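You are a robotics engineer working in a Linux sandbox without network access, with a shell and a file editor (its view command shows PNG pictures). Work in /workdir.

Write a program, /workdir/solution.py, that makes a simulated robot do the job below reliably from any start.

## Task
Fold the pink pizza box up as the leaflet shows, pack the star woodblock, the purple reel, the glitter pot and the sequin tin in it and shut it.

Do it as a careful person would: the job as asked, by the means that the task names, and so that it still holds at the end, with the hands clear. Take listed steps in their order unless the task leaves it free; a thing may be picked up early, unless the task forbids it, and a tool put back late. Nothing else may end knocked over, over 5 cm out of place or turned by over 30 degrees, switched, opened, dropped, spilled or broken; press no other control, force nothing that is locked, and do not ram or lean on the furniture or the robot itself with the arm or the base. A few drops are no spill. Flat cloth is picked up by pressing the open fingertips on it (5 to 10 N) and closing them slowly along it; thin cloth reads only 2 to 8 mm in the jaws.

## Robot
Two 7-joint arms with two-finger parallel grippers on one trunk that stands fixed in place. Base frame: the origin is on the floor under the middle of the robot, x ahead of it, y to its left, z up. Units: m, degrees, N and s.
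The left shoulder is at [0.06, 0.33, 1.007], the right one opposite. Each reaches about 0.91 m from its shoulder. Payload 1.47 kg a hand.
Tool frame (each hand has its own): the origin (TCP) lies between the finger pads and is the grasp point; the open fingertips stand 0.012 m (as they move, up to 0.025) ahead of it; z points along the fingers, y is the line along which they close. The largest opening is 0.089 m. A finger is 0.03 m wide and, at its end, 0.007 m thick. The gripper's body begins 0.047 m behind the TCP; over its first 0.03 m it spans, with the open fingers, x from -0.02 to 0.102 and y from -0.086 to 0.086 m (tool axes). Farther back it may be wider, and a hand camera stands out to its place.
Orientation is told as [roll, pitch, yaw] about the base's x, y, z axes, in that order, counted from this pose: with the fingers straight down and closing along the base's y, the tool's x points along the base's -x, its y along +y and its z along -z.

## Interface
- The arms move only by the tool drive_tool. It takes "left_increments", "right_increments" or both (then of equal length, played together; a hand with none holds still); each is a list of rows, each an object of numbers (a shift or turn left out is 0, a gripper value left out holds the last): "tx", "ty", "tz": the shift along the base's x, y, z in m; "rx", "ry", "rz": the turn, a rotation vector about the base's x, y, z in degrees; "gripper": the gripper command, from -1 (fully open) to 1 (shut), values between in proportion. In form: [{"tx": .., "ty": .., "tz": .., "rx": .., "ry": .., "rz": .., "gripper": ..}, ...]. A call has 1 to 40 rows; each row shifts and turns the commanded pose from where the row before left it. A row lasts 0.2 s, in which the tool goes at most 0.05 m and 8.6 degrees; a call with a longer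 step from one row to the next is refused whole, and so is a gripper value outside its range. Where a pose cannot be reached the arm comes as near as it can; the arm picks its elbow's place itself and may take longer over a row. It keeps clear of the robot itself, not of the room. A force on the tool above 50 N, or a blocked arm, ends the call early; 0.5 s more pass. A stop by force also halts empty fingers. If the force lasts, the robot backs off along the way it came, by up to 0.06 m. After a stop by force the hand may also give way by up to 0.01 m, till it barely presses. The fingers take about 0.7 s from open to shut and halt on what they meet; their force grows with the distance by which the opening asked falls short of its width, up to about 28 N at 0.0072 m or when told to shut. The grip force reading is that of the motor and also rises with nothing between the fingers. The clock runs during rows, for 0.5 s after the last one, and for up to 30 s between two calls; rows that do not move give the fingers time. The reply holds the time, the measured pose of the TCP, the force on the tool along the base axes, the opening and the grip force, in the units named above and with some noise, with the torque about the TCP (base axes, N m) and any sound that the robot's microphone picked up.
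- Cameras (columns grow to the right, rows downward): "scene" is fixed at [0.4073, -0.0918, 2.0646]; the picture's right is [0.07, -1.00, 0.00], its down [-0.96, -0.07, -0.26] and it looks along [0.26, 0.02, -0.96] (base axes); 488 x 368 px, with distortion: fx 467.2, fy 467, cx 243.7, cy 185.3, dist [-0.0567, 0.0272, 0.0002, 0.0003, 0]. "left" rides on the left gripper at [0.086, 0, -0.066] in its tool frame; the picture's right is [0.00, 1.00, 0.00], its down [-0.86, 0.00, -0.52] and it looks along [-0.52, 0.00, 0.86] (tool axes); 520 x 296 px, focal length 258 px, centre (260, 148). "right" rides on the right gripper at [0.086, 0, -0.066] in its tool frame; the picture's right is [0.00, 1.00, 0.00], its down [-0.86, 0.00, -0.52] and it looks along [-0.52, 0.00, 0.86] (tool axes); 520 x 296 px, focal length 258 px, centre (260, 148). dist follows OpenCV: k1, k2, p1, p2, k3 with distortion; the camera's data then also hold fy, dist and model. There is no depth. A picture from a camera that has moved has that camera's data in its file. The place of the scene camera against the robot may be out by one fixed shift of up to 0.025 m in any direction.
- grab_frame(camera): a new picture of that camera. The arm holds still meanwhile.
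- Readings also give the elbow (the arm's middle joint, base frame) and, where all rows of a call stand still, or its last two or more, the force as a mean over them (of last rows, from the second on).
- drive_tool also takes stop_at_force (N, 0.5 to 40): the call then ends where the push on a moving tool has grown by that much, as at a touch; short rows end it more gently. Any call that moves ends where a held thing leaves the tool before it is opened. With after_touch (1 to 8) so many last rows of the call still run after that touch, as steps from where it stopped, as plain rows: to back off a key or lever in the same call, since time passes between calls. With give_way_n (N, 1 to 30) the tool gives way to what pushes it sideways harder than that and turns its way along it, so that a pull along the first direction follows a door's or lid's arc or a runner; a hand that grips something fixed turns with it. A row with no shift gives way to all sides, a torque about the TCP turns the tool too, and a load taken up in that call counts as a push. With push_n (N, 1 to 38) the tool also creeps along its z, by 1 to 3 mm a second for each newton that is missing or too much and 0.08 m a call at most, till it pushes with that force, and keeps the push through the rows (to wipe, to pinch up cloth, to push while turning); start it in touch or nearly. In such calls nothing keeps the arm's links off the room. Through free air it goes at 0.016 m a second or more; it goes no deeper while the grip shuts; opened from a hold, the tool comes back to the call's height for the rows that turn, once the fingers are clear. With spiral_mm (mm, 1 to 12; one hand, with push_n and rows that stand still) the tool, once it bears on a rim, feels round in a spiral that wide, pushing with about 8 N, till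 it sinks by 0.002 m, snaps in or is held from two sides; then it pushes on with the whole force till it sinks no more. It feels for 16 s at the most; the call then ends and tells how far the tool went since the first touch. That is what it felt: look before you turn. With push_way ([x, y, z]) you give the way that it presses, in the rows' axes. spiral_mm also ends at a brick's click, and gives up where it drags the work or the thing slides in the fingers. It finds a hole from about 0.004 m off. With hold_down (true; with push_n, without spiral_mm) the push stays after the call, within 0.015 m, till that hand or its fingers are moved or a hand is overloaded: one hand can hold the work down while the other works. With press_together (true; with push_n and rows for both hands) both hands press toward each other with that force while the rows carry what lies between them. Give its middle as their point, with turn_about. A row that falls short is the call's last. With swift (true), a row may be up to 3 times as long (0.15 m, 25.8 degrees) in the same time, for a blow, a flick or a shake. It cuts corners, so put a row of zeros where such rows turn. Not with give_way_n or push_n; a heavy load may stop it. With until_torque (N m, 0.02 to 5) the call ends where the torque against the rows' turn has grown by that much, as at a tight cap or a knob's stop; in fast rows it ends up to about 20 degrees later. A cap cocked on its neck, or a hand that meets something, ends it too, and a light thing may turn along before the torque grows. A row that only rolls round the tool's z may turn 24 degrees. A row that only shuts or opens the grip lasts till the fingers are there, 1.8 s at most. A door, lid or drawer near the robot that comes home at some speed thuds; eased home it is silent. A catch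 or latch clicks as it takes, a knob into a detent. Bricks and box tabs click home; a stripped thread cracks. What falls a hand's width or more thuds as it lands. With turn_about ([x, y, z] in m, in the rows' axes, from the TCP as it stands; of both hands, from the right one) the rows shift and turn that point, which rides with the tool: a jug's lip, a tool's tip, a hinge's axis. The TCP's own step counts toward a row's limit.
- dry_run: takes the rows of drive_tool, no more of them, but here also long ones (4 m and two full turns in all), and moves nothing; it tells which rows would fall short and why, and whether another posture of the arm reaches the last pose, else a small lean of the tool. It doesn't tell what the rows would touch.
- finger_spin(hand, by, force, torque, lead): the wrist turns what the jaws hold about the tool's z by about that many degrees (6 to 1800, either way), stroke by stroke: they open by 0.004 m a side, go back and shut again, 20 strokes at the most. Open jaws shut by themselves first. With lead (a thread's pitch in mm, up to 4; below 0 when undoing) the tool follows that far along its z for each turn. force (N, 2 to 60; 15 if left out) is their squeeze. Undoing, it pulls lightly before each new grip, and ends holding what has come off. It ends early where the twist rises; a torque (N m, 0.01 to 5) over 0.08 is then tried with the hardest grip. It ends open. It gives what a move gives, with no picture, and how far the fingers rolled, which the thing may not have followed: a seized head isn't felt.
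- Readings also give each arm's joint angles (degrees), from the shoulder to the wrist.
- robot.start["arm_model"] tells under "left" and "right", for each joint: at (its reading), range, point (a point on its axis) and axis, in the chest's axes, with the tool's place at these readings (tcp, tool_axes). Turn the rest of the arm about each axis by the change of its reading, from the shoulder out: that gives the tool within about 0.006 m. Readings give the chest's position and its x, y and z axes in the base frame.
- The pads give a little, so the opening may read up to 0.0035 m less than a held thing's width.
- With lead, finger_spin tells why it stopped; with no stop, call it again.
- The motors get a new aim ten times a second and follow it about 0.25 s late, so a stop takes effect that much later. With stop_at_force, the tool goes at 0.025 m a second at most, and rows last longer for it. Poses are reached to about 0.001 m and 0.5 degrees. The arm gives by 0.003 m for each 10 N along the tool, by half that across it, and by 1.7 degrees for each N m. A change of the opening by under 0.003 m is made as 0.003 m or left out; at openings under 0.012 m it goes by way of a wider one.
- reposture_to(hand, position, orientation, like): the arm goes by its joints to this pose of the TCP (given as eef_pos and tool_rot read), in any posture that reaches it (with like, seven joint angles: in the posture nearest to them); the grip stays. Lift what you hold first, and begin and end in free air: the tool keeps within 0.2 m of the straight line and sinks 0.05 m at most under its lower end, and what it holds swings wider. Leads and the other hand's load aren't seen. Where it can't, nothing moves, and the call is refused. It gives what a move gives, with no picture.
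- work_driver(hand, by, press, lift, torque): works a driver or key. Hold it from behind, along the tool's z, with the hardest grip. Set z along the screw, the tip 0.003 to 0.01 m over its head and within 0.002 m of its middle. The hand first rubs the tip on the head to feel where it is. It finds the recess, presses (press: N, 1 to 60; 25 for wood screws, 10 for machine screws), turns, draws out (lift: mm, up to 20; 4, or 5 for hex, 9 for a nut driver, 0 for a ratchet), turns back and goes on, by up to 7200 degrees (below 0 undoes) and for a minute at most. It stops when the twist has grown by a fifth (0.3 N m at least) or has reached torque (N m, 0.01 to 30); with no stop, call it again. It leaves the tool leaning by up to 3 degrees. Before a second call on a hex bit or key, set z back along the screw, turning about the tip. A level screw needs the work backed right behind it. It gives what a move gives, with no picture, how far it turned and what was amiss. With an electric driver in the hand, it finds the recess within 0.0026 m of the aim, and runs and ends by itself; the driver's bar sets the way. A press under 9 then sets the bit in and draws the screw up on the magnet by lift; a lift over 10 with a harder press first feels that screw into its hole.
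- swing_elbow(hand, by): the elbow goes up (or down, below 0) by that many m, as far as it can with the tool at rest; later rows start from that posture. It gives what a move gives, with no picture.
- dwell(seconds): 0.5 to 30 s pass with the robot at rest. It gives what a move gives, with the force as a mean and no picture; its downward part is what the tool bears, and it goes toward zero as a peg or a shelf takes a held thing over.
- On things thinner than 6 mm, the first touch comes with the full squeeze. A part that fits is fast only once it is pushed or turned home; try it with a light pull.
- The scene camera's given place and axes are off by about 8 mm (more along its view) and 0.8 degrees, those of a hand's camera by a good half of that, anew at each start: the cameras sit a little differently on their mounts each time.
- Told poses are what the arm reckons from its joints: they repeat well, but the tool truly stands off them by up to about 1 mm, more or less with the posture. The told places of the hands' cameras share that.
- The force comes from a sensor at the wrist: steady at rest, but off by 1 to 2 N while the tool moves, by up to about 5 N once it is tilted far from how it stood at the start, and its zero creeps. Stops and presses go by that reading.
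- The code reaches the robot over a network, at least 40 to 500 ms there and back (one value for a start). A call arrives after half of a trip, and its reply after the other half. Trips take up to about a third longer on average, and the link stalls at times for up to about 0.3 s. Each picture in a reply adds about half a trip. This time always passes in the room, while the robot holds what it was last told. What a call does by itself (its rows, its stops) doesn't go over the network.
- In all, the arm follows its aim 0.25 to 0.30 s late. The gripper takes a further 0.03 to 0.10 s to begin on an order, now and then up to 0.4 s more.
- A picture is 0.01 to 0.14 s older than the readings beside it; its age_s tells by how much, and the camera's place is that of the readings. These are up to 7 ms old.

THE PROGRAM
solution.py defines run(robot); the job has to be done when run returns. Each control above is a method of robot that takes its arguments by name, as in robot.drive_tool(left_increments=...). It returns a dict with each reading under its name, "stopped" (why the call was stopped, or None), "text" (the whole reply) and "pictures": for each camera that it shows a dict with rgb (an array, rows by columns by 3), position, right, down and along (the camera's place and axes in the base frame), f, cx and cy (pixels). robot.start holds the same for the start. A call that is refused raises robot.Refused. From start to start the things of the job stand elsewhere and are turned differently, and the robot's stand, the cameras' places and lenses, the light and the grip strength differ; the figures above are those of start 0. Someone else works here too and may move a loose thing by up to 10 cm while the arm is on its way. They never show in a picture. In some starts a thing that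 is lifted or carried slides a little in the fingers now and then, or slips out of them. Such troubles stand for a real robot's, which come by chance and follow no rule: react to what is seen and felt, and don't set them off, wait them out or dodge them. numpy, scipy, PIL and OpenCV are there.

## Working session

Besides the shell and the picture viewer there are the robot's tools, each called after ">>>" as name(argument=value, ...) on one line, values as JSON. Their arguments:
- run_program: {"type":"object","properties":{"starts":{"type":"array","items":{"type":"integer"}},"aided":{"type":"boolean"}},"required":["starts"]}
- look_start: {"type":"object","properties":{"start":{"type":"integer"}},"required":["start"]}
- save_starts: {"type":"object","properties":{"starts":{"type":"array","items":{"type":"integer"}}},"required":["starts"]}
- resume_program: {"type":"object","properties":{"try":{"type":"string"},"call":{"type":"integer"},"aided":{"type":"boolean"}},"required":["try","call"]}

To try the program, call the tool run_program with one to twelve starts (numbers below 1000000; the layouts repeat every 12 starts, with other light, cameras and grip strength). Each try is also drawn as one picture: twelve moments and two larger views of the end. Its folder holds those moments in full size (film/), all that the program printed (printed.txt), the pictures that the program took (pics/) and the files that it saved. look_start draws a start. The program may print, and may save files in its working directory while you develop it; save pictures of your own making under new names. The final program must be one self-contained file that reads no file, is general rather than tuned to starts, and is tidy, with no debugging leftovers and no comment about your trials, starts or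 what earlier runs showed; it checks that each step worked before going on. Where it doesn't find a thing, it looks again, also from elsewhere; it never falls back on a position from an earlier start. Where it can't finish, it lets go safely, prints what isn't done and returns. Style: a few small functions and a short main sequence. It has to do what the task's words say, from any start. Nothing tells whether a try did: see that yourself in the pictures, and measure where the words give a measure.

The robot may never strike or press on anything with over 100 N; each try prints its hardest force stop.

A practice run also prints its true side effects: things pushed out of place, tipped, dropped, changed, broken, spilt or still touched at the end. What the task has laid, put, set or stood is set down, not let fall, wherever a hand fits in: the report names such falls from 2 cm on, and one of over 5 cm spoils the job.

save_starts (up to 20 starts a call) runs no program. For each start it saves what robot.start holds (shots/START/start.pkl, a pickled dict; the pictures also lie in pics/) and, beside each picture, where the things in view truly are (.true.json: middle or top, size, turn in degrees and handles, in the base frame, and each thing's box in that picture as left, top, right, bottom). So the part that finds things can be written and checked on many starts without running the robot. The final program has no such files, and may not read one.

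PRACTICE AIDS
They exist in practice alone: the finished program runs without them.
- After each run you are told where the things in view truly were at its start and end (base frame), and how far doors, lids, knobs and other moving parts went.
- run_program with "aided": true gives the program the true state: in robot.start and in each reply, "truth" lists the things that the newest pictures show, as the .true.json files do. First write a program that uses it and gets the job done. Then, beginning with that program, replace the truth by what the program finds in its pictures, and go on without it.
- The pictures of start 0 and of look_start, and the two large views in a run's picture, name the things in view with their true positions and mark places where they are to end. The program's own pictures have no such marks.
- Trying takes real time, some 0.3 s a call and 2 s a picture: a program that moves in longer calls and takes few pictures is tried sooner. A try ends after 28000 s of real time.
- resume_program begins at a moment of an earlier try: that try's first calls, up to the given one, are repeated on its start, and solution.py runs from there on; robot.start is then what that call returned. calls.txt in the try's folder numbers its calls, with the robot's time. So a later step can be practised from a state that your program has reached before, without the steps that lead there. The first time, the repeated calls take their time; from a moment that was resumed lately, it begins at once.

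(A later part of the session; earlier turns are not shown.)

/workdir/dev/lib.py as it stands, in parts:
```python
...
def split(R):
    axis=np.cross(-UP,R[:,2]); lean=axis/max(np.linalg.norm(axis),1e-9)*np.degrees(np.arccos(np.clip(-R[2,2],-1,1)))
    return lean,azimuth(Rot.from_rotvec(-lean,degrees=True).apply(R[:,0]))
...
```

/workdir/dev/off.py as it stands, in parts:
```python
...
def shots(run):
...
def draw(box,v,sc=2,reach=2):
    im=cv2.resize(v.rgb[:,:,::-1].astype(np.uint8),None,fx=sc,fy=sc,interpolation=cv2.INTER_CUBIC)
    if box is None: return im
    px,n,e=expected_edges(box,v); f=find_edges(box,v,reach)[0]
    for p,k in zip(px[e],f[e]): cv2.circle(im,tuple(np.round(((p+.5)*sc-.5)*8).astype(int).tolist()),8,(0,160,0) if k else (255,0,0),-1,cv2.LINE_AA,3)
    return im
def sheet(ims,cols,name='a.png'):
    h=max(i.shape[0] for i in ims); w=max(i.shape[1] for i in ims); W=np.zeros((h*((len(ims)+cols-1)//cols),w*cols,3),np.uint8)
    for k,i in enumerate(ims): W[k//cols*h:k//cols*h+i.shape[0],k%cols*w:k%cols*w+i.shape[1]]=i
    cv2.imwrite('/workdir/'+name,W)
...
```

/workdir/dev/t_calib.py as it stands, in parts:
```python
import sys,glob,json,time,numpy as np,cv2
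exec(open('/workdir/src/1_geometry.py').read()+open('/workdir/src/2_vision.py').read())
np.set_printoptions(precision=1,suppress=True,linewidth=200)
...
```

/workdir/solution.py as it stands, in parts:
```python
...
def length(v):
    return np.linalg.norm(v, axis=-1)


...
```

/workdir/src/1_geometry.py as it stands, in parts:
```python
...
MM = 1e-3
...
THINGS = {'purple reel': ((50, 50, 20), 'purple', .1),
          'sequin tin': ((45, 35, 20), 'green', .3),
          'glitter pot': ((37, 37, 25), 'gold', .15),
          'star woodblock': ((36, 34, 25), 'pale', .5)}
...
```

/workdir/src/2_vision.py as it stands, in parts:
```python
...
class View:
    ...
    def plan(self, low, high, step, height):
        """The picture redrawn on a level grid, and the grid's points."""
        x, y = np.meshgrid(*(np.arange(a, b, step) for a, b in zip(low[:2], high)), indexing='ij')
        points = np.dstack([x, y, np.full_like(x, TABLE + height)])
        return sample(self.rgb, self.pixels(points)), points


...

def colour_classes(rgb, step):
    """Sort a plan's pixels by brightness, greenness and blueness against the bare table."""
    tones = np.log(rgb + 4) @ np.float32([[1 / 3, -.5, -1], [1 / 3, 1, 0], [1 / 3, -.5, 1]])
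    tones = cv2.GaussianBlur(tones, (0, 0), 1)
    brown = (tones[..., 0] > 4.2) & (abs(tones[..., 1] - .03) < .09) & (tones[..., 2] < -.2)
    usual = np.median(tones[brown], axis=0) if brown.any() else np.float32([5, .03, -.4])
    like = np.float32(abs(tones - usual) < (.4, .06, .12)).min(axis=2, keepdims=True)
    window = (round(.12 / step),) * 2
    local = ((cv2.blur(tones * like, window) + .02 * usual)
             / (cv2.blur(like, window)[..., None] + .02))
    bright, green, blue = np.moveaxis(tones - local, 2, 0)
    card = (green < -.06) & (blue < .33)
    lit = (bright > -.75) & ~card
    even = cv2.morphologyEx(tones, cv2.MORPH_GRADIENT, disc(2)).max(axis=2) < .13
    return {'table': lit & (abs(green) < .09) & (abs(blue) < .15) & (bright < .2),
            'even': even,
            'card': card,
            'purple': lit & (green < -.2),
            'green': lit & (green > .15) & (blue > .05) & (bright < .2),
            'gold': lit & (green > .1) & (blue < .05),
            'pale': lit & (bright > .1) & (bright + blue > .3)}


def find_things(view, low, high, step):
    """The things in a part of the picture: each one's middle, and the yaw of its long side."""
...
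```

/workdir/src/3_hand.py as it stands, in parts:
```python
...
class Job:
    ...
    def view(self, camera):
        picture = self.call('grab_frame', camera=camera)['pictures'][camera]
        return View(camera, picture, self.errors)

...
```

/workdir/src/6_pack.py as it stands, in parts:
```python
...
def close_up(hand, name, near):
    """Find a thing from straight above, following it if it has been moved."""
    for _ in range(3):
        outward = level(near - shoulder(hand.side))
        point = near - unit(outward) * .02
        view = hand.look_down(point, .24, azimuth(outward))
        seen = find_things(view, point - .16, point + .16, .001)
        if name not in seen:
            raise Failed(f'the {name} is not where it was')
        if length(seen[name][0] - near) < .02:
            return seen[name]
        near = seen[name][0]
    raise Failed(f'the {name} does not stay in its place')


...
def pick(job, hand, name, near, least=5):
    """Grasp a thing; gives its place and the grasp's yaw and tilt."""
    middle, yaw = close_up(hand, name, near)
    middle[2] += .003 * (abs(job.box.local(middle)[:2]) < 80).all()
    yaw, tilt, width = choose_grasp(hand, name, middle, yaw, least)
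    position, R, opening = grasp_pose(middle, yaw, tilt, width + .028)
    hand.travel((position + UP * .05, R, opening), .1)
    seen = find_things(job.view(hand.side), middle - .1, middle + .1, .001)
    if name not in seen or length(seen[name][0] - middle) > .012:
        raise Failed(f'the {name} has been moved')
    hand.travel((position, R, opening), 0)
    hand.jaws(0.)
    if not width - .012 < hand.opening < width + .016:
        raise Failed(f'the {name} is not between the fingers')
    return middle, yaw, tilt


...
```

```bash
cd /workdir && cat src/4_place.py src/5_fold.py
```

```text
# ---------------------------------------------------------------- finding and placing the box

BALANCE = 70  # y of the flat blank's centre of mass
WORK_POINT = {'side': (81.5, 35), 'front': (35, -150), 'lid': (80, 256)}  # laid on the table's edge


def overview(job):
    for hand in job.hands:
        hand.rest()
    return job.view('scene')


def find_box(job):
    """Find the box anywhere on the table with the scene camera."""
    for _ in range(3):
        view = overview(job)
        box, share = search_box(job.box, view)
        if share > .5:
            job.box = box
            return view
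    raise Failed('the box is not to be seen')


def inspect(job, hand, y=BALANCE, height=.3, folds=()):
    """Measure the box from above. folds gives the range to search for each panel just folded."""
    view = hand.look_down(job.box.at(0, y) - (.02, 0, 0), height)
    box = job.box
    for name, low, high in folds:
        box = scan_fold(box, view, name, low, high)
    box, share = fit(box, [view], reaches=(8, 4, 2, 2))
    if share < .4:
        raise Failed('the box is not where it was')
    job.box = box
    return box.angles


def calibrate(job, hands):
    """Find how the cameras sit on their mounts from several views of the flat blank."""
    views = [find_box(job)]
    for hand in hands:
        for yaw, y, height in ((0, .14, .3), (85, .08, .22), (-85, -.08, .22), (0, -.14, .24)):
            point = job.box.at(0, BALANCE) + (-.02, y * SIDE[hand.side], 0)
            views.append(hand.look_down(point, height, yaw * SIDE[hand.side]))
        hand.rest()
    box, _ = fit(job.box, views[1:2], reaches=(30, 20, 10, 5))
    job.box, share = fit(box, views, calibrate=True, reaches=(14, 10, 6, 3, 2, 2))
    if share < .5:
        raise Failed('the pictures of the blank do not agree')
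    job.edge = find_table_edge(views[0], job.box)


def way_to_work(job, stage):
    """The shift that brings the box before the robot, jutting out as that stage needs."""
    box, (x, y) = job.box, WORK_POINT[stage]
    near = min(box.at(x, y)[0], box.at(-x, y)[0])
    return np.array([job.edge - near, -box.at(0, BALANCE)[1], 0])


def bring(job, stage):
    """Slide the box to its place under a fingertip."""
    for _ in range(4):
        shift = way_to_work(job, stage)
        if abs(shift[0]) < .006 and abs(shift[1]) < .02:
            return
        for hand in job.hands:
            hand.rest()
        point = job.box.at(0, 10, 15)
        hand = job.nearest_hand(point + shift / 2)
        R = leaning(level(point - shoulder(hand.side)), 15, heading(0))
        hand.travel(by_tip(point, R, 0.), .19)
        hand.touch_down()
        rows = hand.rows([(hand.position + shift * 1.14, hand.axes, None)], .005)
        for first in range(0, len(rows), 35):
            hand.press(10, [{}] * 5 * (first == 0) + [row for row, _ in rows[first:first + 35]])
        find_box(job)
    raise Failed('the box does not slide to its place')


def clamp(job, stage, hand, y, force=30):
    """Have the box in its place with that hand holding its floor down."""
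    if hand.pressing:
        return
    bring(job, stage)
    box = job.box
    other, = set(job.hands) - {hand}
    front = hand is job.front_hand
    other.rest()
    far = box.ex * np.sign(box.ex[0])
    R = leaning(box.ey * (1 if front else -1), 35, far)
    hand.travel(by_tip(box.at(0, y, 18) + far * .012, R, 0.), .19)
    hand.hold_down(force)
    inspect(job, other, *((190, .33) if front else (-80, .28)))


def turn_round(job, hand, goal_yaw):
    """Take the blank by the side that stands and swing it round, so that the other is near."""
    sense = -SIDE[hand.side]
    inspect(job, hand)
    box = job.box
    R = aim(-UP, -box.ey)
    hand.travel(by_tip(box.at(84, 45, 19), R, .045))
    hand.follow([by_tip(box.at(82, 45, 16), R, .02)])
    hand.jaws(0.)
    if not .001 < hand.opening < .007:
        raise Failed('the side wall is not between the fingers')
    start, middle = hand.position, box.at(0, BALANCE)
    angle = wrap(goal_yaw - box.yaw - 90 * sense) + 90 * sense
    way = []
    for t in np.linspace(0, 1, 38):
        x = np.interp(t, (0, .2, .8, 1), (middle[0], job.edge + .03, job.edge + .03, job.edge + .081))
        turn = turned(UP * angle * t)
        way.append(((x, middle[1] * (1 - t), TABLE + .002) + turn @ (start - middle), turn @ R, None))
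    hand.follow(way + [(way[-1][0] - UP * .002, way[-1][1], None)], carrying=True)
    hand.jaws(.045)
    find_box(job)
    if abs(wrap(job.box.yaw - goal_yaw)) > 4:
        raise Failed('the blank did not turn with the hand')


# ---------------------------------------------------------------- folding

def on_panel(crease, out, inward, radius, angle):
    """A point on the back of a panel folded from out toward inward, and the way to push it on."""
    push = inward * cos(angle) - out * sin(angle)
    return crease + ((out * cos(angle) + inward * sin(angle)) * radius - push * 1.5) * MM, push


def require(angles, name, low, high):
    if not low <= angles[name] <= high:
        raise Failed(f'{name} stands at {angles[name]:.0f} degrees')


def fold_side(job, s):
    """Lift the near side from below, bend it well over, and let it spring back to upright."""
    clamp(job, 'side', job.front_hand, -45, 25)
    box, hand = job.box, job.lid_hand
    out, crease = box.ex * s, box.at(81.5 * s, 35, 1.5)

    def pose(angle):
        R = leaning(-out, np.interp(angle, (50, 125), (48, 25)), box.ey)
        return touching(*on_panel(crease, out, UP, 28, angle), R, .036, out)

    start, R, opening = pose(-33)
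    hand.travel((start + out * .03, R, opening))
    hand.follow([pose(a) for a in sweep(-33, 125)], .008)
    for angle in range(133, 170, 5):
        hand.follow([pose(angle)], .008, pause=2)
        if hand.force @ on_panel(crease, out, UP, 28, 140)[1] < -11:
            break
    job.call('dwell', seconds=25)
    hand.follow([pose(a) for a in sweep(angle, 70, 16)], .012)
    job.box = box.changed(angles={('front ear', s): -10, ('back ear', s): -10})
    require(inspect(job, hand, 120, .3, [(('side', s), 0, 130)]), ('side', s), 75, 105)
    job.front_hand.rest()


def hold_for_front(job):
    clamp(job, 'front', job.lid_hand, 30)
    return job.box, job.front_hand


def hold_for_lid(job):
    clamp(job, 'lid', job.front_hand, 5)
    return job.box, job.lid_hand


def fold_ear(job, name, s):
    """Sweep an ear right round against its side, from where it springs back to square."""
    front = name == 'front ear'
    box, hand = hold_for_front(job) if front else hold_for_lid(job)
    sign = -1 if front else 1
    out, inward = box.ey * sign, -box.ex * s
    R = aim(-UP, out)

    def pose(angle):
        radius = np.interp(angle, (0, 60, 120, 170), (46, 36, 30, 28))
        return touching(*on_panel(box.at(83.5 * s, 83.5 * sign, 20), out, inward, radius, angle), R)

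    def at_side(angle, z):
        return touching(box.at(s * (83 + 36.5 * cos(angle)), 55 * sign, z), inward, R)

    hand.travel(pose(-40), .09)
    hand.follow([pose(a) for a in sweep(-40, 172)], .008, pause=2)
    hand.follow([pose(a) for a in sweep(172, 100, 15)], .012)
    hand.shift(UP * .035)
    if front:  # the sweep has spread the side a little
        hand.follow([at_side(55, 55), at_side(55, 20)], .02)
        hand.follow([at_side(93, 20)], .008, pause=1)
        hand.follow([at_side(70, 20), at_side(70, 55)], .012)
    angles = inspect(job, hand, -80 if front else 150, .28, [((name, s), -20, 130)])
    require(angles, (name, s), 70, 125)


def on_front(box, x, wall, roll, radius):
    """A point on the back of the inner wall, with the front wall raised and rolled so far."""
    crease = box.at(x, -86.5, 1.5)
    for width, angle in ((38.5, wall), (6, wall + min(roll * .85, 90))):
        crease = crease + (UP * sin(angle) - box.ey * cos(angle)) * width * MM
    return on_panel(crease, -box.ey, UP, radius, wall + roll)


def raise_front(job):
    """Lift the front by its jutting corner, stand it against the ears and bend it over them."""
    box, hand = hold_for_front(job)

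    def pose(wall, roll):
        skew = turned(UP * SIDE[hand.side] * np.interp(wall, (20, 70), (15, 0)))
        R = leaning(skew @ box.ey, np.interp(roll, (0, 110), (48, 25)), box.ex)
        point, push = on_front(box, np.interp(wall, (20, 90), (-66, -50)), wall, roll, 26)
        return touching(point, push, R, .036, -box.ey)

    start, R, opening = pose(-13, 0)
    hand.travel((start - box.ey * .035, R, opening))
    hand.follow([pose(a, 0) for a in sweep(-13, 93, 5)], .008, pause=2)
    hand.follow([pose(93, a) for a in sweep(0, 120)], .008, pause=6)
    hand.follow([pose(93, a) for a in sweep(120, 56, 16)]
                + [pose(a, 56) for a in sweep(93, 45, 16)], .012)
    hand.shift(UP * .02 - box.ey * .03)
    job.box = box.changed(angles={'front wall': 52, 'wall top': 46})
    angles = inspect(job, hand, -100, .28, [('front wall', 0, 90), ('wall top', 0, 100)])
    require(angles, 'front wall', 25, 100)


def lock_front(job):
    """Roll the inner wall down with one finger behind the front wall, and press its tabs home."""
    box, hand = hold_for_front(job)
    upright, clicks = aim(-UP, box.ex), job.clicks

    def rolling(roll):
        behind = box.at(0, -88.5, np.interp(roll, (50, 120, 180), (22, 14, 16)))
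        return spanning(behind, on_front(box, 0, 90, roll, 24)[0], box.ex)

    def pinching(opening, z):
        return by_tip(box.at(0, -87.5 + opening / 2, z), upright, opening * MM)

    start, R, opening = rolling(50)
    hand.travel((start - box.ey * .06, R, opening))
    hand.follow([rolling(a) for a in sweep(50, 150, 5)], .008, pause=2)
    hand.follow([pinching(24, 13), pinching(27, 6)], .004, pause=2)
    for opening in (24, 21, 18, 15, 12):
        hand.follow([pinching(opening, 6)], .003, pause=3)
    hand.jaws(0.)
    doubled = hand.opening < .013
    hand.jaws(.03)
    hand.travel(by_tip(box.at(0, -82, 52), upright, 0.), .085)
    if not doubled:
        raise Failed('the inner wall did not come against the front wall')
    for x in (0, -45, 45):
        if job.clicks < clicks + 2:
            hand.travel(by_tip(box.at(x, -82, 52), upright, 0.), .03)
            hand.touch_down()
            hand.press(15)
            hand.release()
    job.box = box.changed(angles={'front wall': 89, 'wall top': 82, 'inner wall': 98})
    require(inspect(job, hand, -80, .28, [('front wall', 40, 100)]), 'front wall', 80, 100)
    if job.clicks == clicks:
        raise Failed('the tabs did not click into their slots')
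    job.lid_hand.rest()


def lid_axes(box, angle):
    """The directions along the lid and out of its inner face, when raised by that angle."""
    return box.ey * cos(angle) + UP * sin(angle), UP * cos(angle) - box.ey * sin(angle)


def on_lid(box, x, radius, angle, off=0):
    along, normal = lid_axes(box, angle)
    return box.at(x, 86.5, 1.5) + (along * radius + normal * off) * MM


def raise_back(job):
    """Lift the lid by its jutting wing until the back wall stands, and let it sink back."""
    box, hand = hold_for_lid(job)

    def pose(angle):
        R = leaning(-box.ey, min(48, 90 - angle), box.ex)
        return touching(on_lid(box, -105, 170, angle, -1.5), lid_axes(box, angle)[1], R, .04, box.ey)

    start, R, opening = pose(-7)
    hand.travel((start + box.ey * .04, R, opening), .19)
    hand.follow([pose(a) for a in sweep(-7, 20, 3)], .01)
    hand.follow([pose(a) for a in sweep(20, 92, 5)], .02, pause=2)
    hand.follow([pose(a) for a in sweep(92, 32, 6)], .02, pause=1)
    hand.shift(lid_axes(box, 35)[0] * .075)
    require(inspect(job, hand, 190, .36, [('back wall', 0, 80)]), 'back wall', 15, 70)


def start_crease(job, s):
    """Pinch a wing (s is its side) or the flap (s is 0) of the raised lid and twist it inward."""
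    box, hand = hold_for_lid(job)
    name, lid = ('wing', s) if s else 'flap', box.angles['back wall'] + box.angles['lid']
    along, normal = lid_axes(box, lid)
    clear = .075 if s else .04

    def pose(angle, opening, back=0.):
        out = (box.ex * s if s else along) * cos(angle) + normal * sin(angle)
        if s:
            R, tip = aim(-along, out * s), on_lid(box, 77 * s, 170, lid) + out * .027
        else:
            R, tip = aim(-out, box.ex), on_lid(box, 0, 201.5, lid) + out * .012
        return by_tip(tip - R[:, 2] * back, R, opening)

    hand.travel(pose(0, .055, clear), .22)
    hand.follow([pose(0, .055)], .012)
    hand.follow([pose(0, .01), pose(0, 0.)], .004)
    hand.jaws(0.)
    if not .001 < hand.opening < .007:
        raise Failed(f'{name} is not between the fingers')
    hand.follow([pose(a, 0.) for a in sweep(0, 100)], .012, pause=1)
    hand.follow([pose(a, 0.) for a in sweep(100, 55)], .02)
    hand.jaws(.03)
    hand.follow([pose(55, .03, clear)], .02)
    require(inspect(job, hand, 190, .36, [(name, 0, 110)]), name, 25, 110)


def lid_pose(box, angle):
    R = leaning(box.ey, 25, box.ex)
    return touching(on_lid(box, 0, 75, angle, 1.5), -lid_axes(box, angle)[1], R)


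def hold_lid_flat(job):
    """Press the lid onto the table, which tips the tray up."""
    hand, box = job.front_hand, job.box
    if not hand.pressing:
        hand.travel(lid_pose(box, 55), .17)
        hand.follow([lid_pose(box, a) for a in sweep(55, 6)], .008)
        hand.hold_down(22)


def let_lid_up(job):
    hand = job.front_hand
    hand.pressing = False
    hand.follow([lid_pose(job.box, a) for a in sweep(3, 45)], .005)
    find_box(job)


def finish_crease(job, s, fold):
    """With the lid held flat, push a wing or the flap over to that angle."""
    hold_lid_flat(job)
    box, hand = job.box, job.lid_hand
    out = box.ex * s if s else box.ey
    crease = box.at(77 * s, 240 if s else 288, 1.5)
    R = leaning(box.ex * s * .3 - box.ey, 25, box.ex)
    corner = R[:, 0] * s * .015 + (box.ey * abs(R[:, 1] @ box.ey) * .007 - UP * .003) * (-1 if s else 1)

    def pose(angle):
        point, _ = on_panel(crease, out, UP, np.interp(angle, (90, 130), (15, 21)), angle)
        return by_tip(point + corner, R, 0.)

    hand.travel((pose(90)[0] + out * .028, R, 0.), .08)
    hand.follow([pose(a) for a in sweep(90, fold)], .008, pause=1)
    if s:
        hand.press(8, [{}] * 6)
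        hand.pressing = False
    hand.follow([pose(a) for a in sweep(fold, 85, 16)], .012)
    hand.shift(UP * .04)


FINISH = {('wing', -1): (-1, 166, 84), ('wing', 1): (1, 166, 84), 'flap': (0, 122, 50)}


def finish_creases(job):
    """The wings are to stand square. The flap stays springy, since that keeps the lid shut."""
    job.lid_hand.rest()
    job.front_hand.release()
    inspect(job, job.front_hand, -20, .33)
    for name, (s, fold, least) in FINISH.items():
        if job.box.angles[name] < least or not s:
            finish_crease(job, s, fold)
    job.lid_hand.rest()
    job.box = job.box.changed(angles={('wing', -1): 92, ('wing', 1): 92, 'flap': 59})
    let_lid_up(job)
    angles = inspect(job, job.lid_hand, 190, .36,
                     [('back wall', 10, 60)] + [(name, 30, 130) for name in FINISH])
    for name, (_, _, least) in FINISH.items():
        require(angles, name, least, 125)
```

```bash
cd /workdir && cat dev/probe.py dev/build.py dev/off.py dev/plog.sh; ls runs/038*; ls runs/038*/pics | tail; python3 dev/off.py '038*' 401,416
```

```text
# ======== development probe
import pickle as _pk, time as _tm
np.set_printoptions(precision=1, suppress=True, linewidth=200)
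_S={'left side':'Ls','right side':'Rs','left front ear':'Lfe','right front ear':'Rfe','left back ear':'Lbe','right back ear':'Rbe','front wall':'fw','wall top':'top','inner wall':'in','back wall':'bw','lid':'lid','lid flap':'flap','left lid wing':'Lw','right lid wing':'Rw'}
_T={}; _N=[0]; _LOG=open('probe.txt','a'); _F={}
def _p(*a): print(f'[{_N[0]}]',*a,file=_LOG,flush=True)
def _short(job,n):
    if isinstance(n,tuple): n=('right ' if n[1]*job.box.mirror>0 else 'left ')+n[0].replace('wing','lid wing')
    return _S.get('lid flap' if n=='flap' else n)
_call=Job.call
def _c(self,control,**k):
    try: r=_call(self,control,**k)
    except Failed as e: _p('   >>',str(e)[:200]); raise
    _N[0]+=1
    _F.clear(); _F.update({t['name'].replace('pink pizza box ',''):t for t in r.get('truth') or []}); _T.update(_F)
    extra=[l for l in r['text'].split('\n') if not l.startswith(('left','right','chest','time_s')) and 'as much as was asked' not in l and not re.fullmatch(r'stops so far: \d+, the hardest at \d+ N',l)]
    if extra and control!='grab_frame': _p('   >>',' | '.join(extra)[:260])
    if control=='grab_frame': _pk.dump((dict(_F),vars(self.box),{c:e.copy() for c,e in self.errors.items()},self.edge),open(f'state_{_N[0]:03d}_{k["camera"]}.pkl','wb'))
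    return r
Job.call=_c
def _state(job):
    b=job.box; t=_T.get('pink pizza box'); tr={_S[k]:v['now'] for k,v in _F.items() if k in _S}
    o=f"{b.origin[:2]/MM} {wrap(b.yaw):.1f}"+(f" err {np.r_[(b.origin-t['centre'])[:2]/MM,wrap(b.yaw-t['yaw'])]}" if t else '')
    return o+' '+' '.join(f"{_short(job,n)}={a:.0f}"+(f"/{tr[_short(job,n)]:.0f}" if _short(job,n) in tr else '') for n,a in b.angles.items() if n!='floor' and (a or abs(tr.get(_short(job,n),0))>2))
_Q=[0]; _fit=fit
def fit(*a,**k):
    r=_fit(*a,**k); _Q[0]=r[1]; return r
def _wrap(name):
    f=globals()[name]
    def g(job,*a,**k):
        try: return f(job,*a,**k)
        finally: _p(' ',name,f'q{_Q[0]:.2f}',_state(job))
    globals()[name]=g
for _n in ('inspect','calibrate'): _wrap(_n)
_attempt=attempt; _STEP=[0]
def attempt(job,what,step,*a,**k):
    _STEP[0]+=1
    if _STEP[0]<FIRST or _STEP[0]>LAST: return
    _p('STEP',_STEP[0],what,[x for x in a if not isinstance(x,Hand)],f"t={job.reading['time_s']:.0f}")
    _pk.dump((vars(job.box),job.errors,job.edge,[(h.asked,h.pressing,h.resting) for h in job.hands]),open(f'step_{_STEP[0]:02d}.pkl','wb'))
    def s(job,*a):
        try: return step(job,*a)
        except Failed as e:
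            _p('!!!!',e,[job.reading[h.side+'_joint angles'] for h in job.hands if not h.resting]); raise
    return _attempt(job,what,s,*a,**({'tries':TRIES} if TRIES else k))
_pick=pick
def pick(job,hand,name,*a):
    r=_pick(job,hand,name,*a); _p('  pick',name,hand.side,r[0][:2]/MM,f'yaw {r[1]:.0f} tilt {r[2]} w {hand.opening}'); return r
_carry=carry
def carry(hand,places,*a):
    _carry(hand,places,*a); _p('  carried to',places[-1][0][:2]/MM)
_init=Job.__init__
def _i(self,robot):
    _init(self,robot)
    if RESUME:
        b,self.errors,self.edge,H=_pk.loads(RESUME); self.box=Box(b['origin'],b['yaw'],b['mirror'],b['angles']); _N[0]=CALL
        for h,s in zip(self.hands,H): h.asked,h.pressing,h.resting=s
Job.__init__=_i
"""build.py [final] | [first=N last=N tries=N from=runs/x]"""
import sys,glob,re,py_compile
src=''.join(open(f).read() for f in sorted(glob.glob('/workdir/src/*.py')))
A=dict(a.split('=') for a in sys.argv[1:] if '=' in a)
if 'final' not in sys.argv:
    first=int(A.get('first',1)); res=None; call=0
    if 'from' in A:
        res=open(f"/workdir/{A['from']}/step_{first:02d}.pkl",'rb').read()
        call=int(re.search(rf"\[(\d+)\] STEP {first} ",open(f"/workdir/{A['from']}/probe.txt").read()).group(1)); print('resume at call',call)
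    src+=f"\nFIRST={first}; LAST={A.get('last',99)}; TRIES={A.get('tries',0)}; RESUME={res!r}; CALL={call}\n"+open('/workdir/dev/probe.py').read()
    if 'extra' in A: src+=open('/workdir/dev/'+A['extra']).read()
open('/workdir/solution.py','w').write(src); py_compile.compile('/workdir/solution.py',doraise=True); exec(src.replace("open('probe.txt','a')","None"),{}); print(src.count('\n'),'lines')
import sys,glob,json,time,pickle,numpy as np,cv2
exec(''.join(open(f).read() for f in sorted(glob.glob('/workdir/src/*.py'))))
np.set_printoptions(precision=1,suppress=True,linewidth=200)
def shots(run):
    run=glob.glob('/workdir/runs/'+run)[0]
    S=sorted(glob.glob(run+'/state_*.pkl'),key=lambda f:int(f.split('_')[-2])); P=sorted([f for f in glob.glob(run+'/pics/*.png') if '/000_' not in f],key=lambda f:int(f.split('/')[-1].split('_')[0]))
    P=P[-len(S):]; out={}
    for s,f in zip(S,P):
        T,b,errors,edge=pickle.load(open(s,'rb')); c=json.load(open(f[:-4]+'.json')); c['rgb']=cv2.imread(f)[:,:,::-1].copy()
        v=View(f[:-4].split('_')[-1],c,errors); assert v.camera in s
        v.T,v.box,v.edge=T,Box(b['origin'],b['yaw'],b['mirror'],b['angles']),edge; out[int(s.split('_')[-2])]=v
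    return out
def draw(box,v,sc=2,reach=2):
    im=cv2.resize(v.rgb[:,:,::-1].astype(np.uint8),None,fx=sc,fy=sc,interpolation=cv2.INTER_CUBIC)
    if box is None: return im
    px,n,e=expected_edges(box,v); f=find_edges(box,v,reach)[0]
    for p,k in zip(px[e],f[e]): cv2.circle(im,tuple(np.round(((p+.5)*sc-.5)*8).astype(int).tolist()),8,(0,160,0) if k else (255,0,0),-1,cv2.LINE_AA,3)
    return im
def sheet(ims,cols,name='a.png'):
    h=max(i.shape[0] for i in ims); w=max(i.shape[1] for i in ims); W=np.zeros((h*((len(ims)+cols-1)//cols),w*cols,3),np.uint8)
    for k,i in enumerate(ims): W[k//cols*h:k//cols*h+i.shape[0],k%cols*w:k%cols*w+i.shape[1]]=i
    cv2.imwrite('/workdir/'+name,W)
if __name__=='__main__' and len(sys.argv)>2:
    V=shots(sys.argv[1]); ks=[max(k for k in V if k<=int(a)) for a in sys.argv[2].split(',')]; print(ks); sc=float(sys.argv[3]) if len(sys.argv)>3 else 1
    sheet([draw(V[k].box if len(sys.argv)>4 else None,V[k],sc) for k in ks],min(len(ks),3 if sc<=1.2 else 2))
#!/bin/bash
# plog.sh run-glob [from] [n]
for d in /workdir/runs/$1; do echo "== $d"; cut -c1-${W:-250} $d/probe.txt | tail -n +${2:-1} | head -${3:-200}; tail -${P:-4} $d/printed.txt | cut -c1-200; done
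calls.txt
film
film.png
pics
printed.txt
probe.txt
solution.py
state_390_scene.pkl
state_394_right.pkl
state_398_left.pkl
state_401_left.pkl
state_404_scene.pkl
state_405_scene.pkl
state_408_right.pkl
state_412_left.pkl
state_416_left.pkl
step_19.pkl
455_scene.json
455_scene.png
456_scene.json
456_scene.png
459_right.json
459_right.png
463_left.json
463_left.png
467_left.json
467_left.png
[401, 416]
```

View /workdir/a.png

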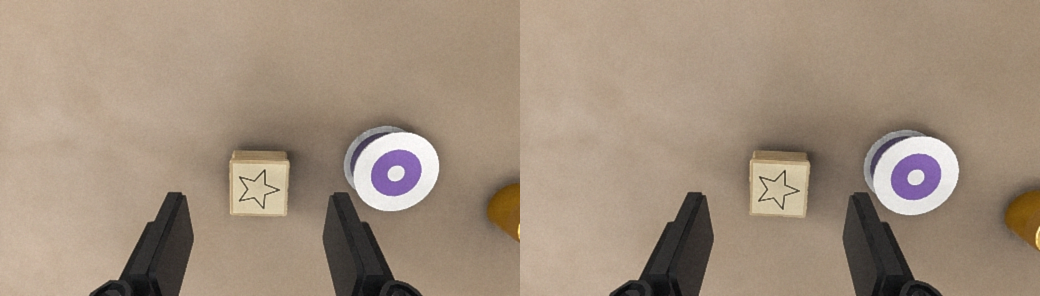

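```bash
cd /workdir && dev/plog.sh '038*'
```

```text
== /workdir/runs/038_start1
[388] STEP 19 packing the star woodblock ['star woodblock'] t=850
[394]   inspect q0.66 [542.4 -77.1] -0.0 err [ 0.4 -1.1  1. ] fw=89/89 top=81/82 in=95/97 bw=28/28 flap=61 Ls=88/88 Lfe=100/90 Lbe=88/87 Lw=89/88 Rs=90/88 Rfe=87/90 Rbe=93 Rw=89
[401] !!!! the star woodblock has been moved [[12.4, 37.4, -16.2, 96.1, 5.9, 34.2, 21.3]]
[408]   inspect q0.68 [542.3 -77.4] -0.1 err [ 0.3 -1.4  0.9] fw=89/89 top=82/82 in=95/97 bw=28/28 flap=62 Ls=89/88 Lfe=100 Lbe=87/87 Lw=89/88 Rs=89/88 Rfe=86 Rbe=92/92 Rw=89
[416] !!!! the star woodblock has been moved [[12.8, 37.4, -16.5, 96.3, 5.3, 33.9, 23.5]]
packing the star woodblock: the star woodblock has been moved
packing the star woodblock: the star woodblock has been moved
Not done: packing the star woodblock, and what comes after it.
```

```bash
cd /workdir && grep -n "pick\|moved" runs/037*/probe.txt runs/036*/probe.txt runs/035*/probe.txt runs/034*/probe.txt| cut -c1-200; ls runs/037*/state* | head -30; cat > dev/t5.py <<'EOF'
import sys; sys.argv=sys.argv[:1]
exec(open('/workdir/dev/off.py').read())
def likeness(name, middle, before, after):
    size = np.array(THINGS[name][0]) * MM
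    def relief(view, half):
        tones = np.log(view.plan(middle - half, middle + half, MM, size[2])[0] + 20)
        return cv2.GaussianBlur(tones, (0, 0), 1) - cv2.GaussianBlur(tones, (0, 0), 5)
    half = size[0] * .55
    a,b=relief(after, half + .008), relief(before, half)
    m=cv2.matchTemplate(a,b, cv2.TM_CCOEFF_NORMED)
    return m.max(), np.array(np.unravel_index(m.argmax(),m.shape))-8
V=shots('038*')
for a,b in ((398,401),(412,416)):
    seen=find_things(V[a],(.5,-.8),(1.1,.8),.001)
    for n,(m,y) in seen.items():
        print(a,n,likeness(n,m,V[a],V[b]), [round(float(likeness(n,m,V[a],type('S',(),{'plan':lambda s,l,h,st,z,d=d:V[b].plan(l+d,h+d,st,z)})())[0]),2) for d in (np.array(x) for x in ((.015,0,0),(0,.015,0),(-.03,0,0),(0,.03,0),(.05,0,0)))])
EOF
python3 dev/t5.py
```

```text
runs/037_start1/probe.txt:6:[83]   pick glitter pot left [817.2  82.2] yaw -18 tilt 20 w 0.0365
runs/037_start1/probe.txt:45:[403] !!!! the star woodblock has been moved [[11.6, 36.9, -15.2, 96.8, 5.2, 33.4, 21.2]]
runs/037_start1/probe.txt:47:[418] !!!! the star woodblock has been moved [[12.4, 37.4, -16.2, 96.2, 5.9, 34.1, 20.8]]
runs/037_start1/state_003_scene.pkl
runs/037_start1/state_004_scene.pkl
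runs/037_start1/state_008_right.pkl
runs/037_start1/state_012_right.pkl
runs/037_start1/state_016_right.pkl
runs/037_start1/state_019_right.pkl
runs/037_start1/state_022_scene.pkl
runs/037_start1/state_032_scene.pkl
runs/037_start1/state_033_scene.pkl
runs/037_start1/state_037_left.pkl
runs/037_start1/state_040_left.pkl
runs/037_start1/state_045_left.pkl
runs/037_start1/state_048_left.pkl
runs/037_start1/state_055_right.pkl
runs/037_start1/state_059_right.pkl
runs/037_start1/state_063_right.pkl
runs/037_start1/state_067_right.pkl
runs/037_start1/state_075_scene.pkl
runs/037_start1/state_078_left.pkl
runs/037_start1/state_081_left.pkl
runs/037_start1/state_091_scene.pkl
runs/037_start1/state_101_scene.pkl
runs/037_start1/state_111_right.pkl
runs/037_start1/state_125_right.pkl
runs/037_start1/state_132_scene.pkl
runs/037_start1/state_135_left.pkl
runs/037_start1/state_144_scene.pkl
runs/037_start1/state_153_left.pkl
runs/037_start1/state_166_left.pkl
runs/037_start1/state_181_scene.pkl
398 glitter pot (np.float32(0.17328666), array([ 7, -8])) [0.18, 0.12, 0.08, 0.05, 0.0]
398 purple reel (np.float32(0.85145986), array([ 0, -1])) [0.14, 0.12, 0.08, 0.12, 0.2]
398 star woodblock (np.float32(0.8478769), array([0, 0])) [0.42, 0.23, 0.36, 0.19, 0.29]
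412 glitter pot (np.float32(0.1264094), array([ 8, -8])) [0.18, 0.12, 0.09, 0.05, 0.0]
412 purple reel (np.float32(0.83823967), array([0, 0])) [0.13, 0.13, 0.05, 0.14, 0.25]
412 star woodblock (np.float32(0.85141605), array([0, 0])) [0.38, 0.24, 0.39, 0.17, 0.31]
```

```bash
cd /workdir && sed -i "s/V=shots('038\*')/V=shots('037*')/; s/((398,401),(412,416))/((78,81),)/" dev/t5.py && python3 dev/t5.py && python3 - <<'EOF'
import re
p='/workdir/src/6_pack.py'; s=open(p).read()
s=s.replace('''        if length(seen[name][0] - near) < .02:
            return seen[name]
''','''        if length(seen[name][0] - near) < .02:
            return view, *seen[name]
''')
s=s.replace('''    middle, yaw = close_up(hand, name, near)
''','''    view, middle, yaw = close_up(hand, name, near)
''')
s=s.replace('''    seen = find_things(job.view(hand.side), middle - .1, middle + .1, .001)
    if name not in seen or length(seen[name][0] - middle) > .012:
''','''    if likeness(name, middle, view, job.view(hand.side)) < .5:
''')
open(p,'w').write(s)
p='/workdir/src/2_vision.py'; s=open(p).read()
s+='''

def likeness(name, middle, before, after):
    """How well a thing's top in one picture matches what a later one shows at that place."""
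    across, _, height = np.array(THINGS[name][0]) * MM

    def relief(view, half):
        tones = np.log(view.plan(middle - half, middle + half, MM, height)[0] + 20)
        return cv2.GaussianBlur(tones, (0, 0), 1) - cv2.GaussianBlur(tones, (0, 0), 5)

    return cv2.matchTemplate(relief(after, .55 * across + .008), relief(before, .55 * across),
                             cv2.TM_CCOEFF_NORMED).max()
'''
open(p,'w').write(s)
EOF
python3 dev/build.py tries=2 first=19 from=runs/037_start1; sed -i 's/CALL=389/CALL=388/' solution.py
```

```text
78 glitter pot (np.float32(0.44474518), array([1, 0])) [0.24, 0.15, 0.12, 0.14, 0.39]
78 purple reel (np.float32(0.0), array([-8, -8])) [0.11, 0.0, 0.0, 0.0, 0.25]
resume at call 389
1404 lines
```

>>> resume_program(try="037_start1", call=388, aided=true)

```text
start 1: the program ran to its end; ended at 997 s after 83 calls; force stops 0; side effects: none; picture: runs/039_start1/film.png
truly, at the start (base frame, m): pink pizza box middle [0.639, 0.068, 0.741], turned -179.0 degrees; star woodblock middle [0.714, 0.363, 0.752], turned -156.0 degrees; pink pizza box inside top [0.639, 0.066, 0.743], turned -179.0 degrees; purple reel middle [0.757, 0.292, 0.75], turned -75.0 degrees; glitter pot middle [0.816, 0.082, 0.752], turned -32.0 degrees; sequin tin middle [0.772, -0.332, 0.75], turned -131.0 degrees; pink pizza box inner wall middle [0.636, 0.218, 0.741], turned to 0.0 degrees (shut 90.0, open 0.0); pink pizza box wall top middle [0.636, 0.196, 0.741], turned to 0.0 degrees (shut 90.0, open 0.0); pink pizza box front wall middle [0.637, 0.174, 0.741], turned to -0.0 degrees (shut 90.0, open 0.0); pink pizza box right front ear middle [0.536, 0.173, 0.741], turned to 0.0 degrees (shut 90.0, open 0.0); pink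 pizza box right back ear middle [0.541, -0.039, 0.741], turned to 0.0 degrees (shut 90.0, open 0.0); pink pizza box left front ear middle [0.737, 0.177, 0.741], turned to 0.0 degrees (shut 90.0, open 0.0); pink pizza box right lid wing middle [0.552, -0.143, 0.741], turned to 0.0 degrees (shut 90.0, open 0.0); pink pizza box right side middle [0.538, 0.066, 0.741], turned to 0.0 degrees (shut 90.0, open 0.0); pink pizza box lid middle [0.643, -0.138, 0.741], turned to 0.0 degrees (shut 90.0, open 0.0); pink pizza box back wall middle [0.641, -0.038, 0.741], turned to -0.0 degrees (shut 90.0, open 0.0)
truly, at the end (base frame, m): pink pizza box middle [0.542, -0.077, 0.741], turned -1.0 degrees; star woodblock middle [0.573, -0.117, 0.755], turned 180.0 degrees; pink pizza box inside top [0.542, -0.075, 0.743], turned -1.0 degrees; purple reel middle [0.572, -0.049, 0.753], turned -72.0 degrees; glitter pot middle [0.768, 0.192, 0.752], turned -24.0 degrees; sequin tin middle [0.772, -0.332, 0.75], turned -131.0 degrees; pink pizza box lid flap middle [0.546, 0.191, 0.848], turned to 55.7 degrees (shut 90.0, open 0.0); pink pizza box left lid wing middle [0.468, 0.113, 0.81], turned to 88.2 degrees (shut 90.0, open 0.0); pink pizza box wall top middle [0.541, -0.16, 0.78], turned to 81.9 degrees (shut 90.0, open 0.0); pink pizza box front wall middle [0.541, -0.164, 0.761], turned to 89.2 degrees (shut 90.0, open 0.0); pink pizza box inner wall middle [0.541, -0.157, 0.762], turned to 96.9 degrees (shut 90.0, open 0.0); pink pizza box lid middle [0.545, 0.116, 0.796], turned to -0.6 degrees (shut 90.0, open 0.0); pink pizza box left side middle [0.46, -0.076, 0.761], turned to 88.3 degrees (shut 90.0, open 0.0)
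truly, parts that move: pink pizza box inner wall turns from 90 (shut) to 0 (open) degrees: 0 at the start, 0 to 97 on the way, 96.9 at the end; pink pizza box wall top turns from 90 (shut) to 0 (open) degrees: 0 at the start, 0 to 81.9 on the way, 81.9 at the end; pink pizza box front wall turns from 90 (shut) to 0 (open) degrees: -0 at the start, -0 to 89.2 on the way, 89.2 at the end; pink pizza box right front ear turns from 90 (shut) to 0 (open) degrees: 0 at the start, 0 to 89.5 on the way, 89.5 at the end; pink pizza box right back ear turns from 90 (shut) to 0 (open) degrees: 0 at the start, 0 to 91.9 on the way, 91.9 at the end; pink pizza box left front ear turns from 90 (shut) to 0 (open) degrees: 0 at the start, 0 to 89.5 on the way, 89.5 at the end; pink pizza box right lid wing turns from 90 (shut) to 0 (open) degrees: 0 at the start, 0 to 86.8 on the way, 86.8 at the end; pink pizza box right side turns from 90 (shut) to 0 (open) degrees: 0 at the start, 0 to 88.3 on the way, 88.3 at the end
packing the glitter pot: the glitter pot has been moved
packing the glitter pot: the glitter pot has been moved
Not done: packing the glitter pot, and what comes after it.
```

```bash
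cd /workdir && dev/plog.sh '039*'; ls runs/039*/state*; python3 - <<'EOF'
import sys; sys.argv=sys.argv[:1]
exec(open('/workdir/dev/off.py').read())
V=shots('039*'); ks=[k for k in V if V[k].camera!='scene']; print(ks)
sheet([draw(None,V[k],1) for k in ks[:12]],3)
EOF
```

```text
== /workdir/runs/039_start1
[388] STEP 19 packing the star woodblock ['star woodblock'] t=850
[394]   inspect q0.66 [542.2 -76.6] -0.1 err [ 0.2 -0.6  0.9] fw=88/89 top=82/82 in=96/97 bw=28/28 flap=61 Ls=89/88 Lfe=100/90 Lbe=88/87 Lw=89/88 Rs=90/88 Rfe=87/90 Rbe=93 Rw=89
[403]   pick star woodblock left [715.2 363. ] yaw 25 tilt 15 w 0.0344
[408]   carried to [ 574.2 -116.6]
[414] STEP 20 packing the purple reel ['purple reel'] t=897
[420]   inspect q0.67 [542.9 -76.8] -0.0 err [0.9 0.2 1. ] fw=89/89 top=82/82 in=95/97 bw=28/28 flap=62 Ls=88/88 Lfe=100 Lbe=88/87 Lw=89/88 Rs=90/88 Rfe=87 Rbe=93/92 Rw=90
[430]   pick purple reel left [757. 293.] yaw -3 tilt 15 w 0.0499
[435]   carried to [574.9 -48.8]
[440] STEP 21 packing the glitter pot ['glitter pot'] t=946
[447]   inspect q0.69 [543.  -76.9] 0.0 err [1.  0.1 1. ] fw=89/89 top=72/82 in=84/97 bw=28/28 flap=63 Ls=88/88 Lfe=100 Lbe=88/87 Lw=89/88 Rs=90/88 Rfe=87 Rbe=93/92 Rw=89
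[454] !!!! the glitter pot has been moved [[12.1, 48.3, -1.5, 75.7, 1.5, 40.9, -0.7]]
[462]   inspect q0.66 [542.5 -77.1] -0.2 err [ 0.5 -0.1  0.8] fw=89/89 top=69/82 in=81/97 bw=29/28 flap=65 Ls=89/88 Lfe=100 Lbe=81/87 Lw=88/88 Rs=90/88 Rfe=87 Rbe=86/92 Rw=91
[469] !!!! the glitter pot has been moved [[12.1, 48.6, -1.6, 75.1, 1.5, 41.6, -0.7]]
packing the glitter pot: the glitter pot has been moved
packing the glitter pot: the glitter pot has been moved
Not done: packing the glitter pot, and what comes after it.
runs/039_start1/state_390_scene.pkl
runs/039_start1/state_394_right.pkl
runs/039_start1/state_398_left.pkl
runs/039_start1/state_401_left.pkl
runs/039_start1/state_414_right.pkl
runs/039_start1/state_417_scene.pkl
runs/039_start1/state_420_right.pkl
runs/039_start1/state_425_left.pkl
runs/039_start1/state_428_left.pkl
runs/039_start1/state_440_right.pkl
runs/039_start1/state_443_scene.pkl
runs/039_start1/state_447_right.pkl
runs/039_start1/state_451_left.pkl
runs/039_start1/state_454_left.pkl
runs/039_start1/state_457_scene.pkl
runs/039_start1/state_458_scene.pkl
runs/039_start1/state_462_right.pkl
runs/039_start1/state_466_left.pkl
runs/039_start1/state_469_left.pkl
[394, 398, 401, 414, 420, 425, 428, 440, 447, 451, 454, 462, 466, 469]
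```

View /workdir/a.png

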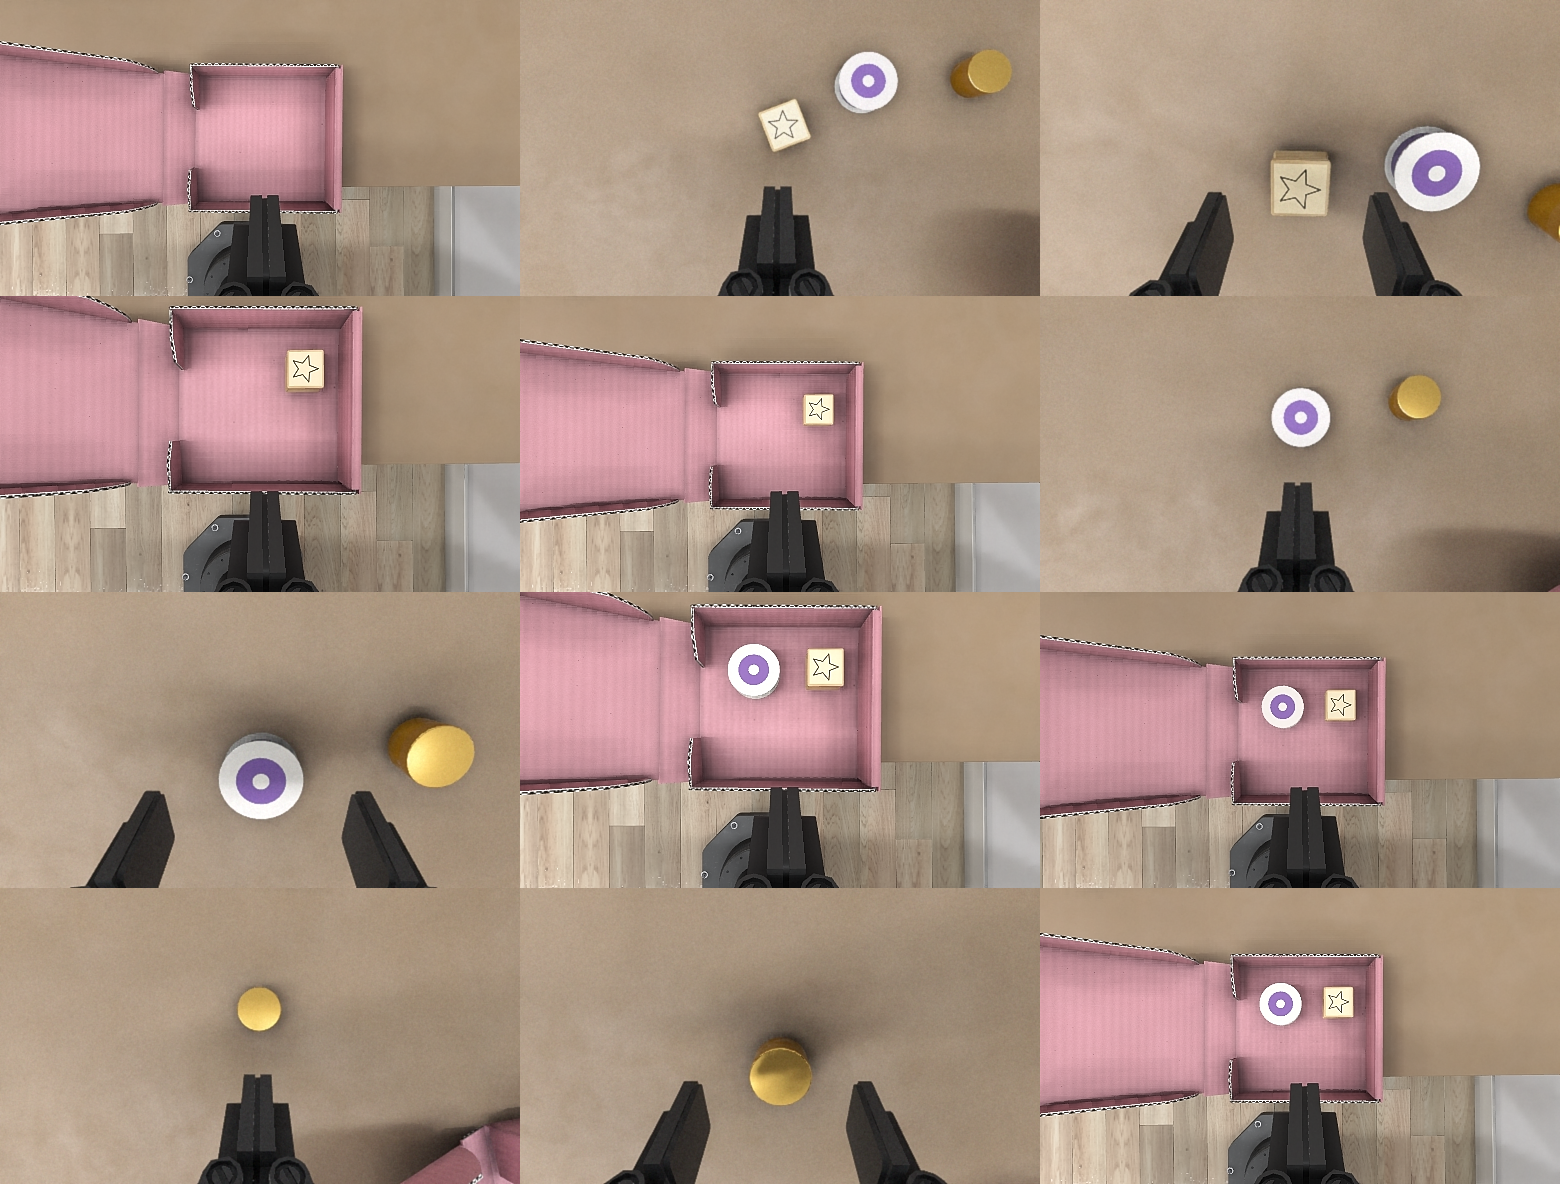

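```bash
cd /workdir && cat > dev/t5.py <<'EOF'
import sys; sys.argv=sys.argv[:1]
exec(open('/workdir/dev/off.py').read())
def tones_of(rgb):
    return cv2.GaussianBlur(np.log(rgb + 4) @ np.float32([[1 / 3, -.5, -1], [1 / 3, 1, 0], [1 / 3, -.5, 1]]), (0, 0), 1)
def likeness(name, middle, before, after,d=0):
    size = np.array(THINGS[name][0]) * MM
    def relief(view, half,m):
        tones = tones_of(view.plan(m - half, m + half, MM, size[2])[0])
        return tones - cv2.GaussianBlur(tones, (0, 0), 5)
    half = size[0] * .55
    a,b=relief(after, half + .008,middle+d), relief(before, half,middle)
    return np.array([cv2.matchTemplate(a[...,c],b[...,c], cv2.TM_CCOEFF_NORMED).max() for c in range(3)])*100
for run,prs in (('037*',((78,81,'glitter pot'),)),('039*',((398,401,'star woodblock'),(425,428,'purple reel'),(451,454,'glitter pot'),(425,428,'glitter pot')))):
  V=shots(run)
  for a,b,n in prs:
    m,y=find_things(V[a],(.5,-.8),(1.1,.8),.001)[n]
    print(a,n,likeness(n,m,V[a],V[b]), [int(likeness(n,m,V[a],V[b],d).max()) for d in (np.array(x) for x in ((.015,0,0),(0,.015,0),(-.03,0,0),(0,.03,0),(.05,0,0),(.09,0,0)))])
EOF
python3 dev/t5.py
```

```text
78 glitter pot [37.9 85.5 72.3] [47, 17, 19, 33, 44, 27]
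398 star woodblock [84.  63.2 80.4] [39, 38, 29, 19, 33, 42]
425 purple reel [93.4 98.8 84.4] [19, 15, 14, 23, 21, 14]
451 glitter pot [39.7 80.1 64.3] [63, 18, 19, 21, 42, 31]
425 glitter pot [67.7 41.8 27.4] [37, 33, 48, 24, 32, 7]
```

```bash
cd /workdir && python3 - <<'EOF'
p='/workdir/src/2_vision.py'; s=open(p).read()
s=s.replace('''def colour_classes(rgb, step):
    """Sort a plan's pixels by brightness, greenness and blueness against the bare table."""
    tones = np.log(rgb + 4) @ np.float32([[1 / 3, -.5, -1], [1 / 3, 1, 0], [1 / 3, -.5, 1]])
    tones = cv2.GaussianBlur(tones, (0, 0), 1)
''','''def tones_of(rgb):
    """Brightness, greenness and blueness."""
    mix = np.float32([[1 / 3, -.5, -1], [1 / 3, 1, 0], [1 / 3, -.5, 1]])
    return cv2.GaussianBlur(np.log(rgb + 4) @ mix, (0, 0), 1)


def colour_classes(rgb, step):
    """Sort a plan's pixels by their tones against those of the bare table."""
    tones = tones_of(rgb)
''')
i=s.index('    def relief(view, half):')
s=s[:i]+'''    def reliefs(view, half):
        tones = tones_of(view.plan(middle - half, middle + half, MM, height)[0])
        return cv2.split(tones - cv2.GaussianBlur(tones, (0, 0), 5))

    return max(cv2.matchTemplate(new, old, cv2.TM_CCOEFF_NORMED).max() for new, old
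               in zip(reliefs(after, .55 * across + .008), reliefs(before, .55 * across)))
'''
open(p,'w').write(s)
EOF
tail -3 runs/039*/calls.txt; python3 dev/build.py tries=2 first=21 from=runs/039_start1; sed -n '438,443p' runs/039*/calls.txt | cut -c1-150
```

```text
469 992.7 s grab_frame
470 994.6 s drive_tool
471 997.3 s reposture_to
resume at call 440
1409 lines
438 945.4 s drive_tool
439 946.4 s drive_tool
440 946.7 s grab_frame
441 948.1 s drive_tool
442 950.4 s reposture_to
443 950.7 s grab_frame
```

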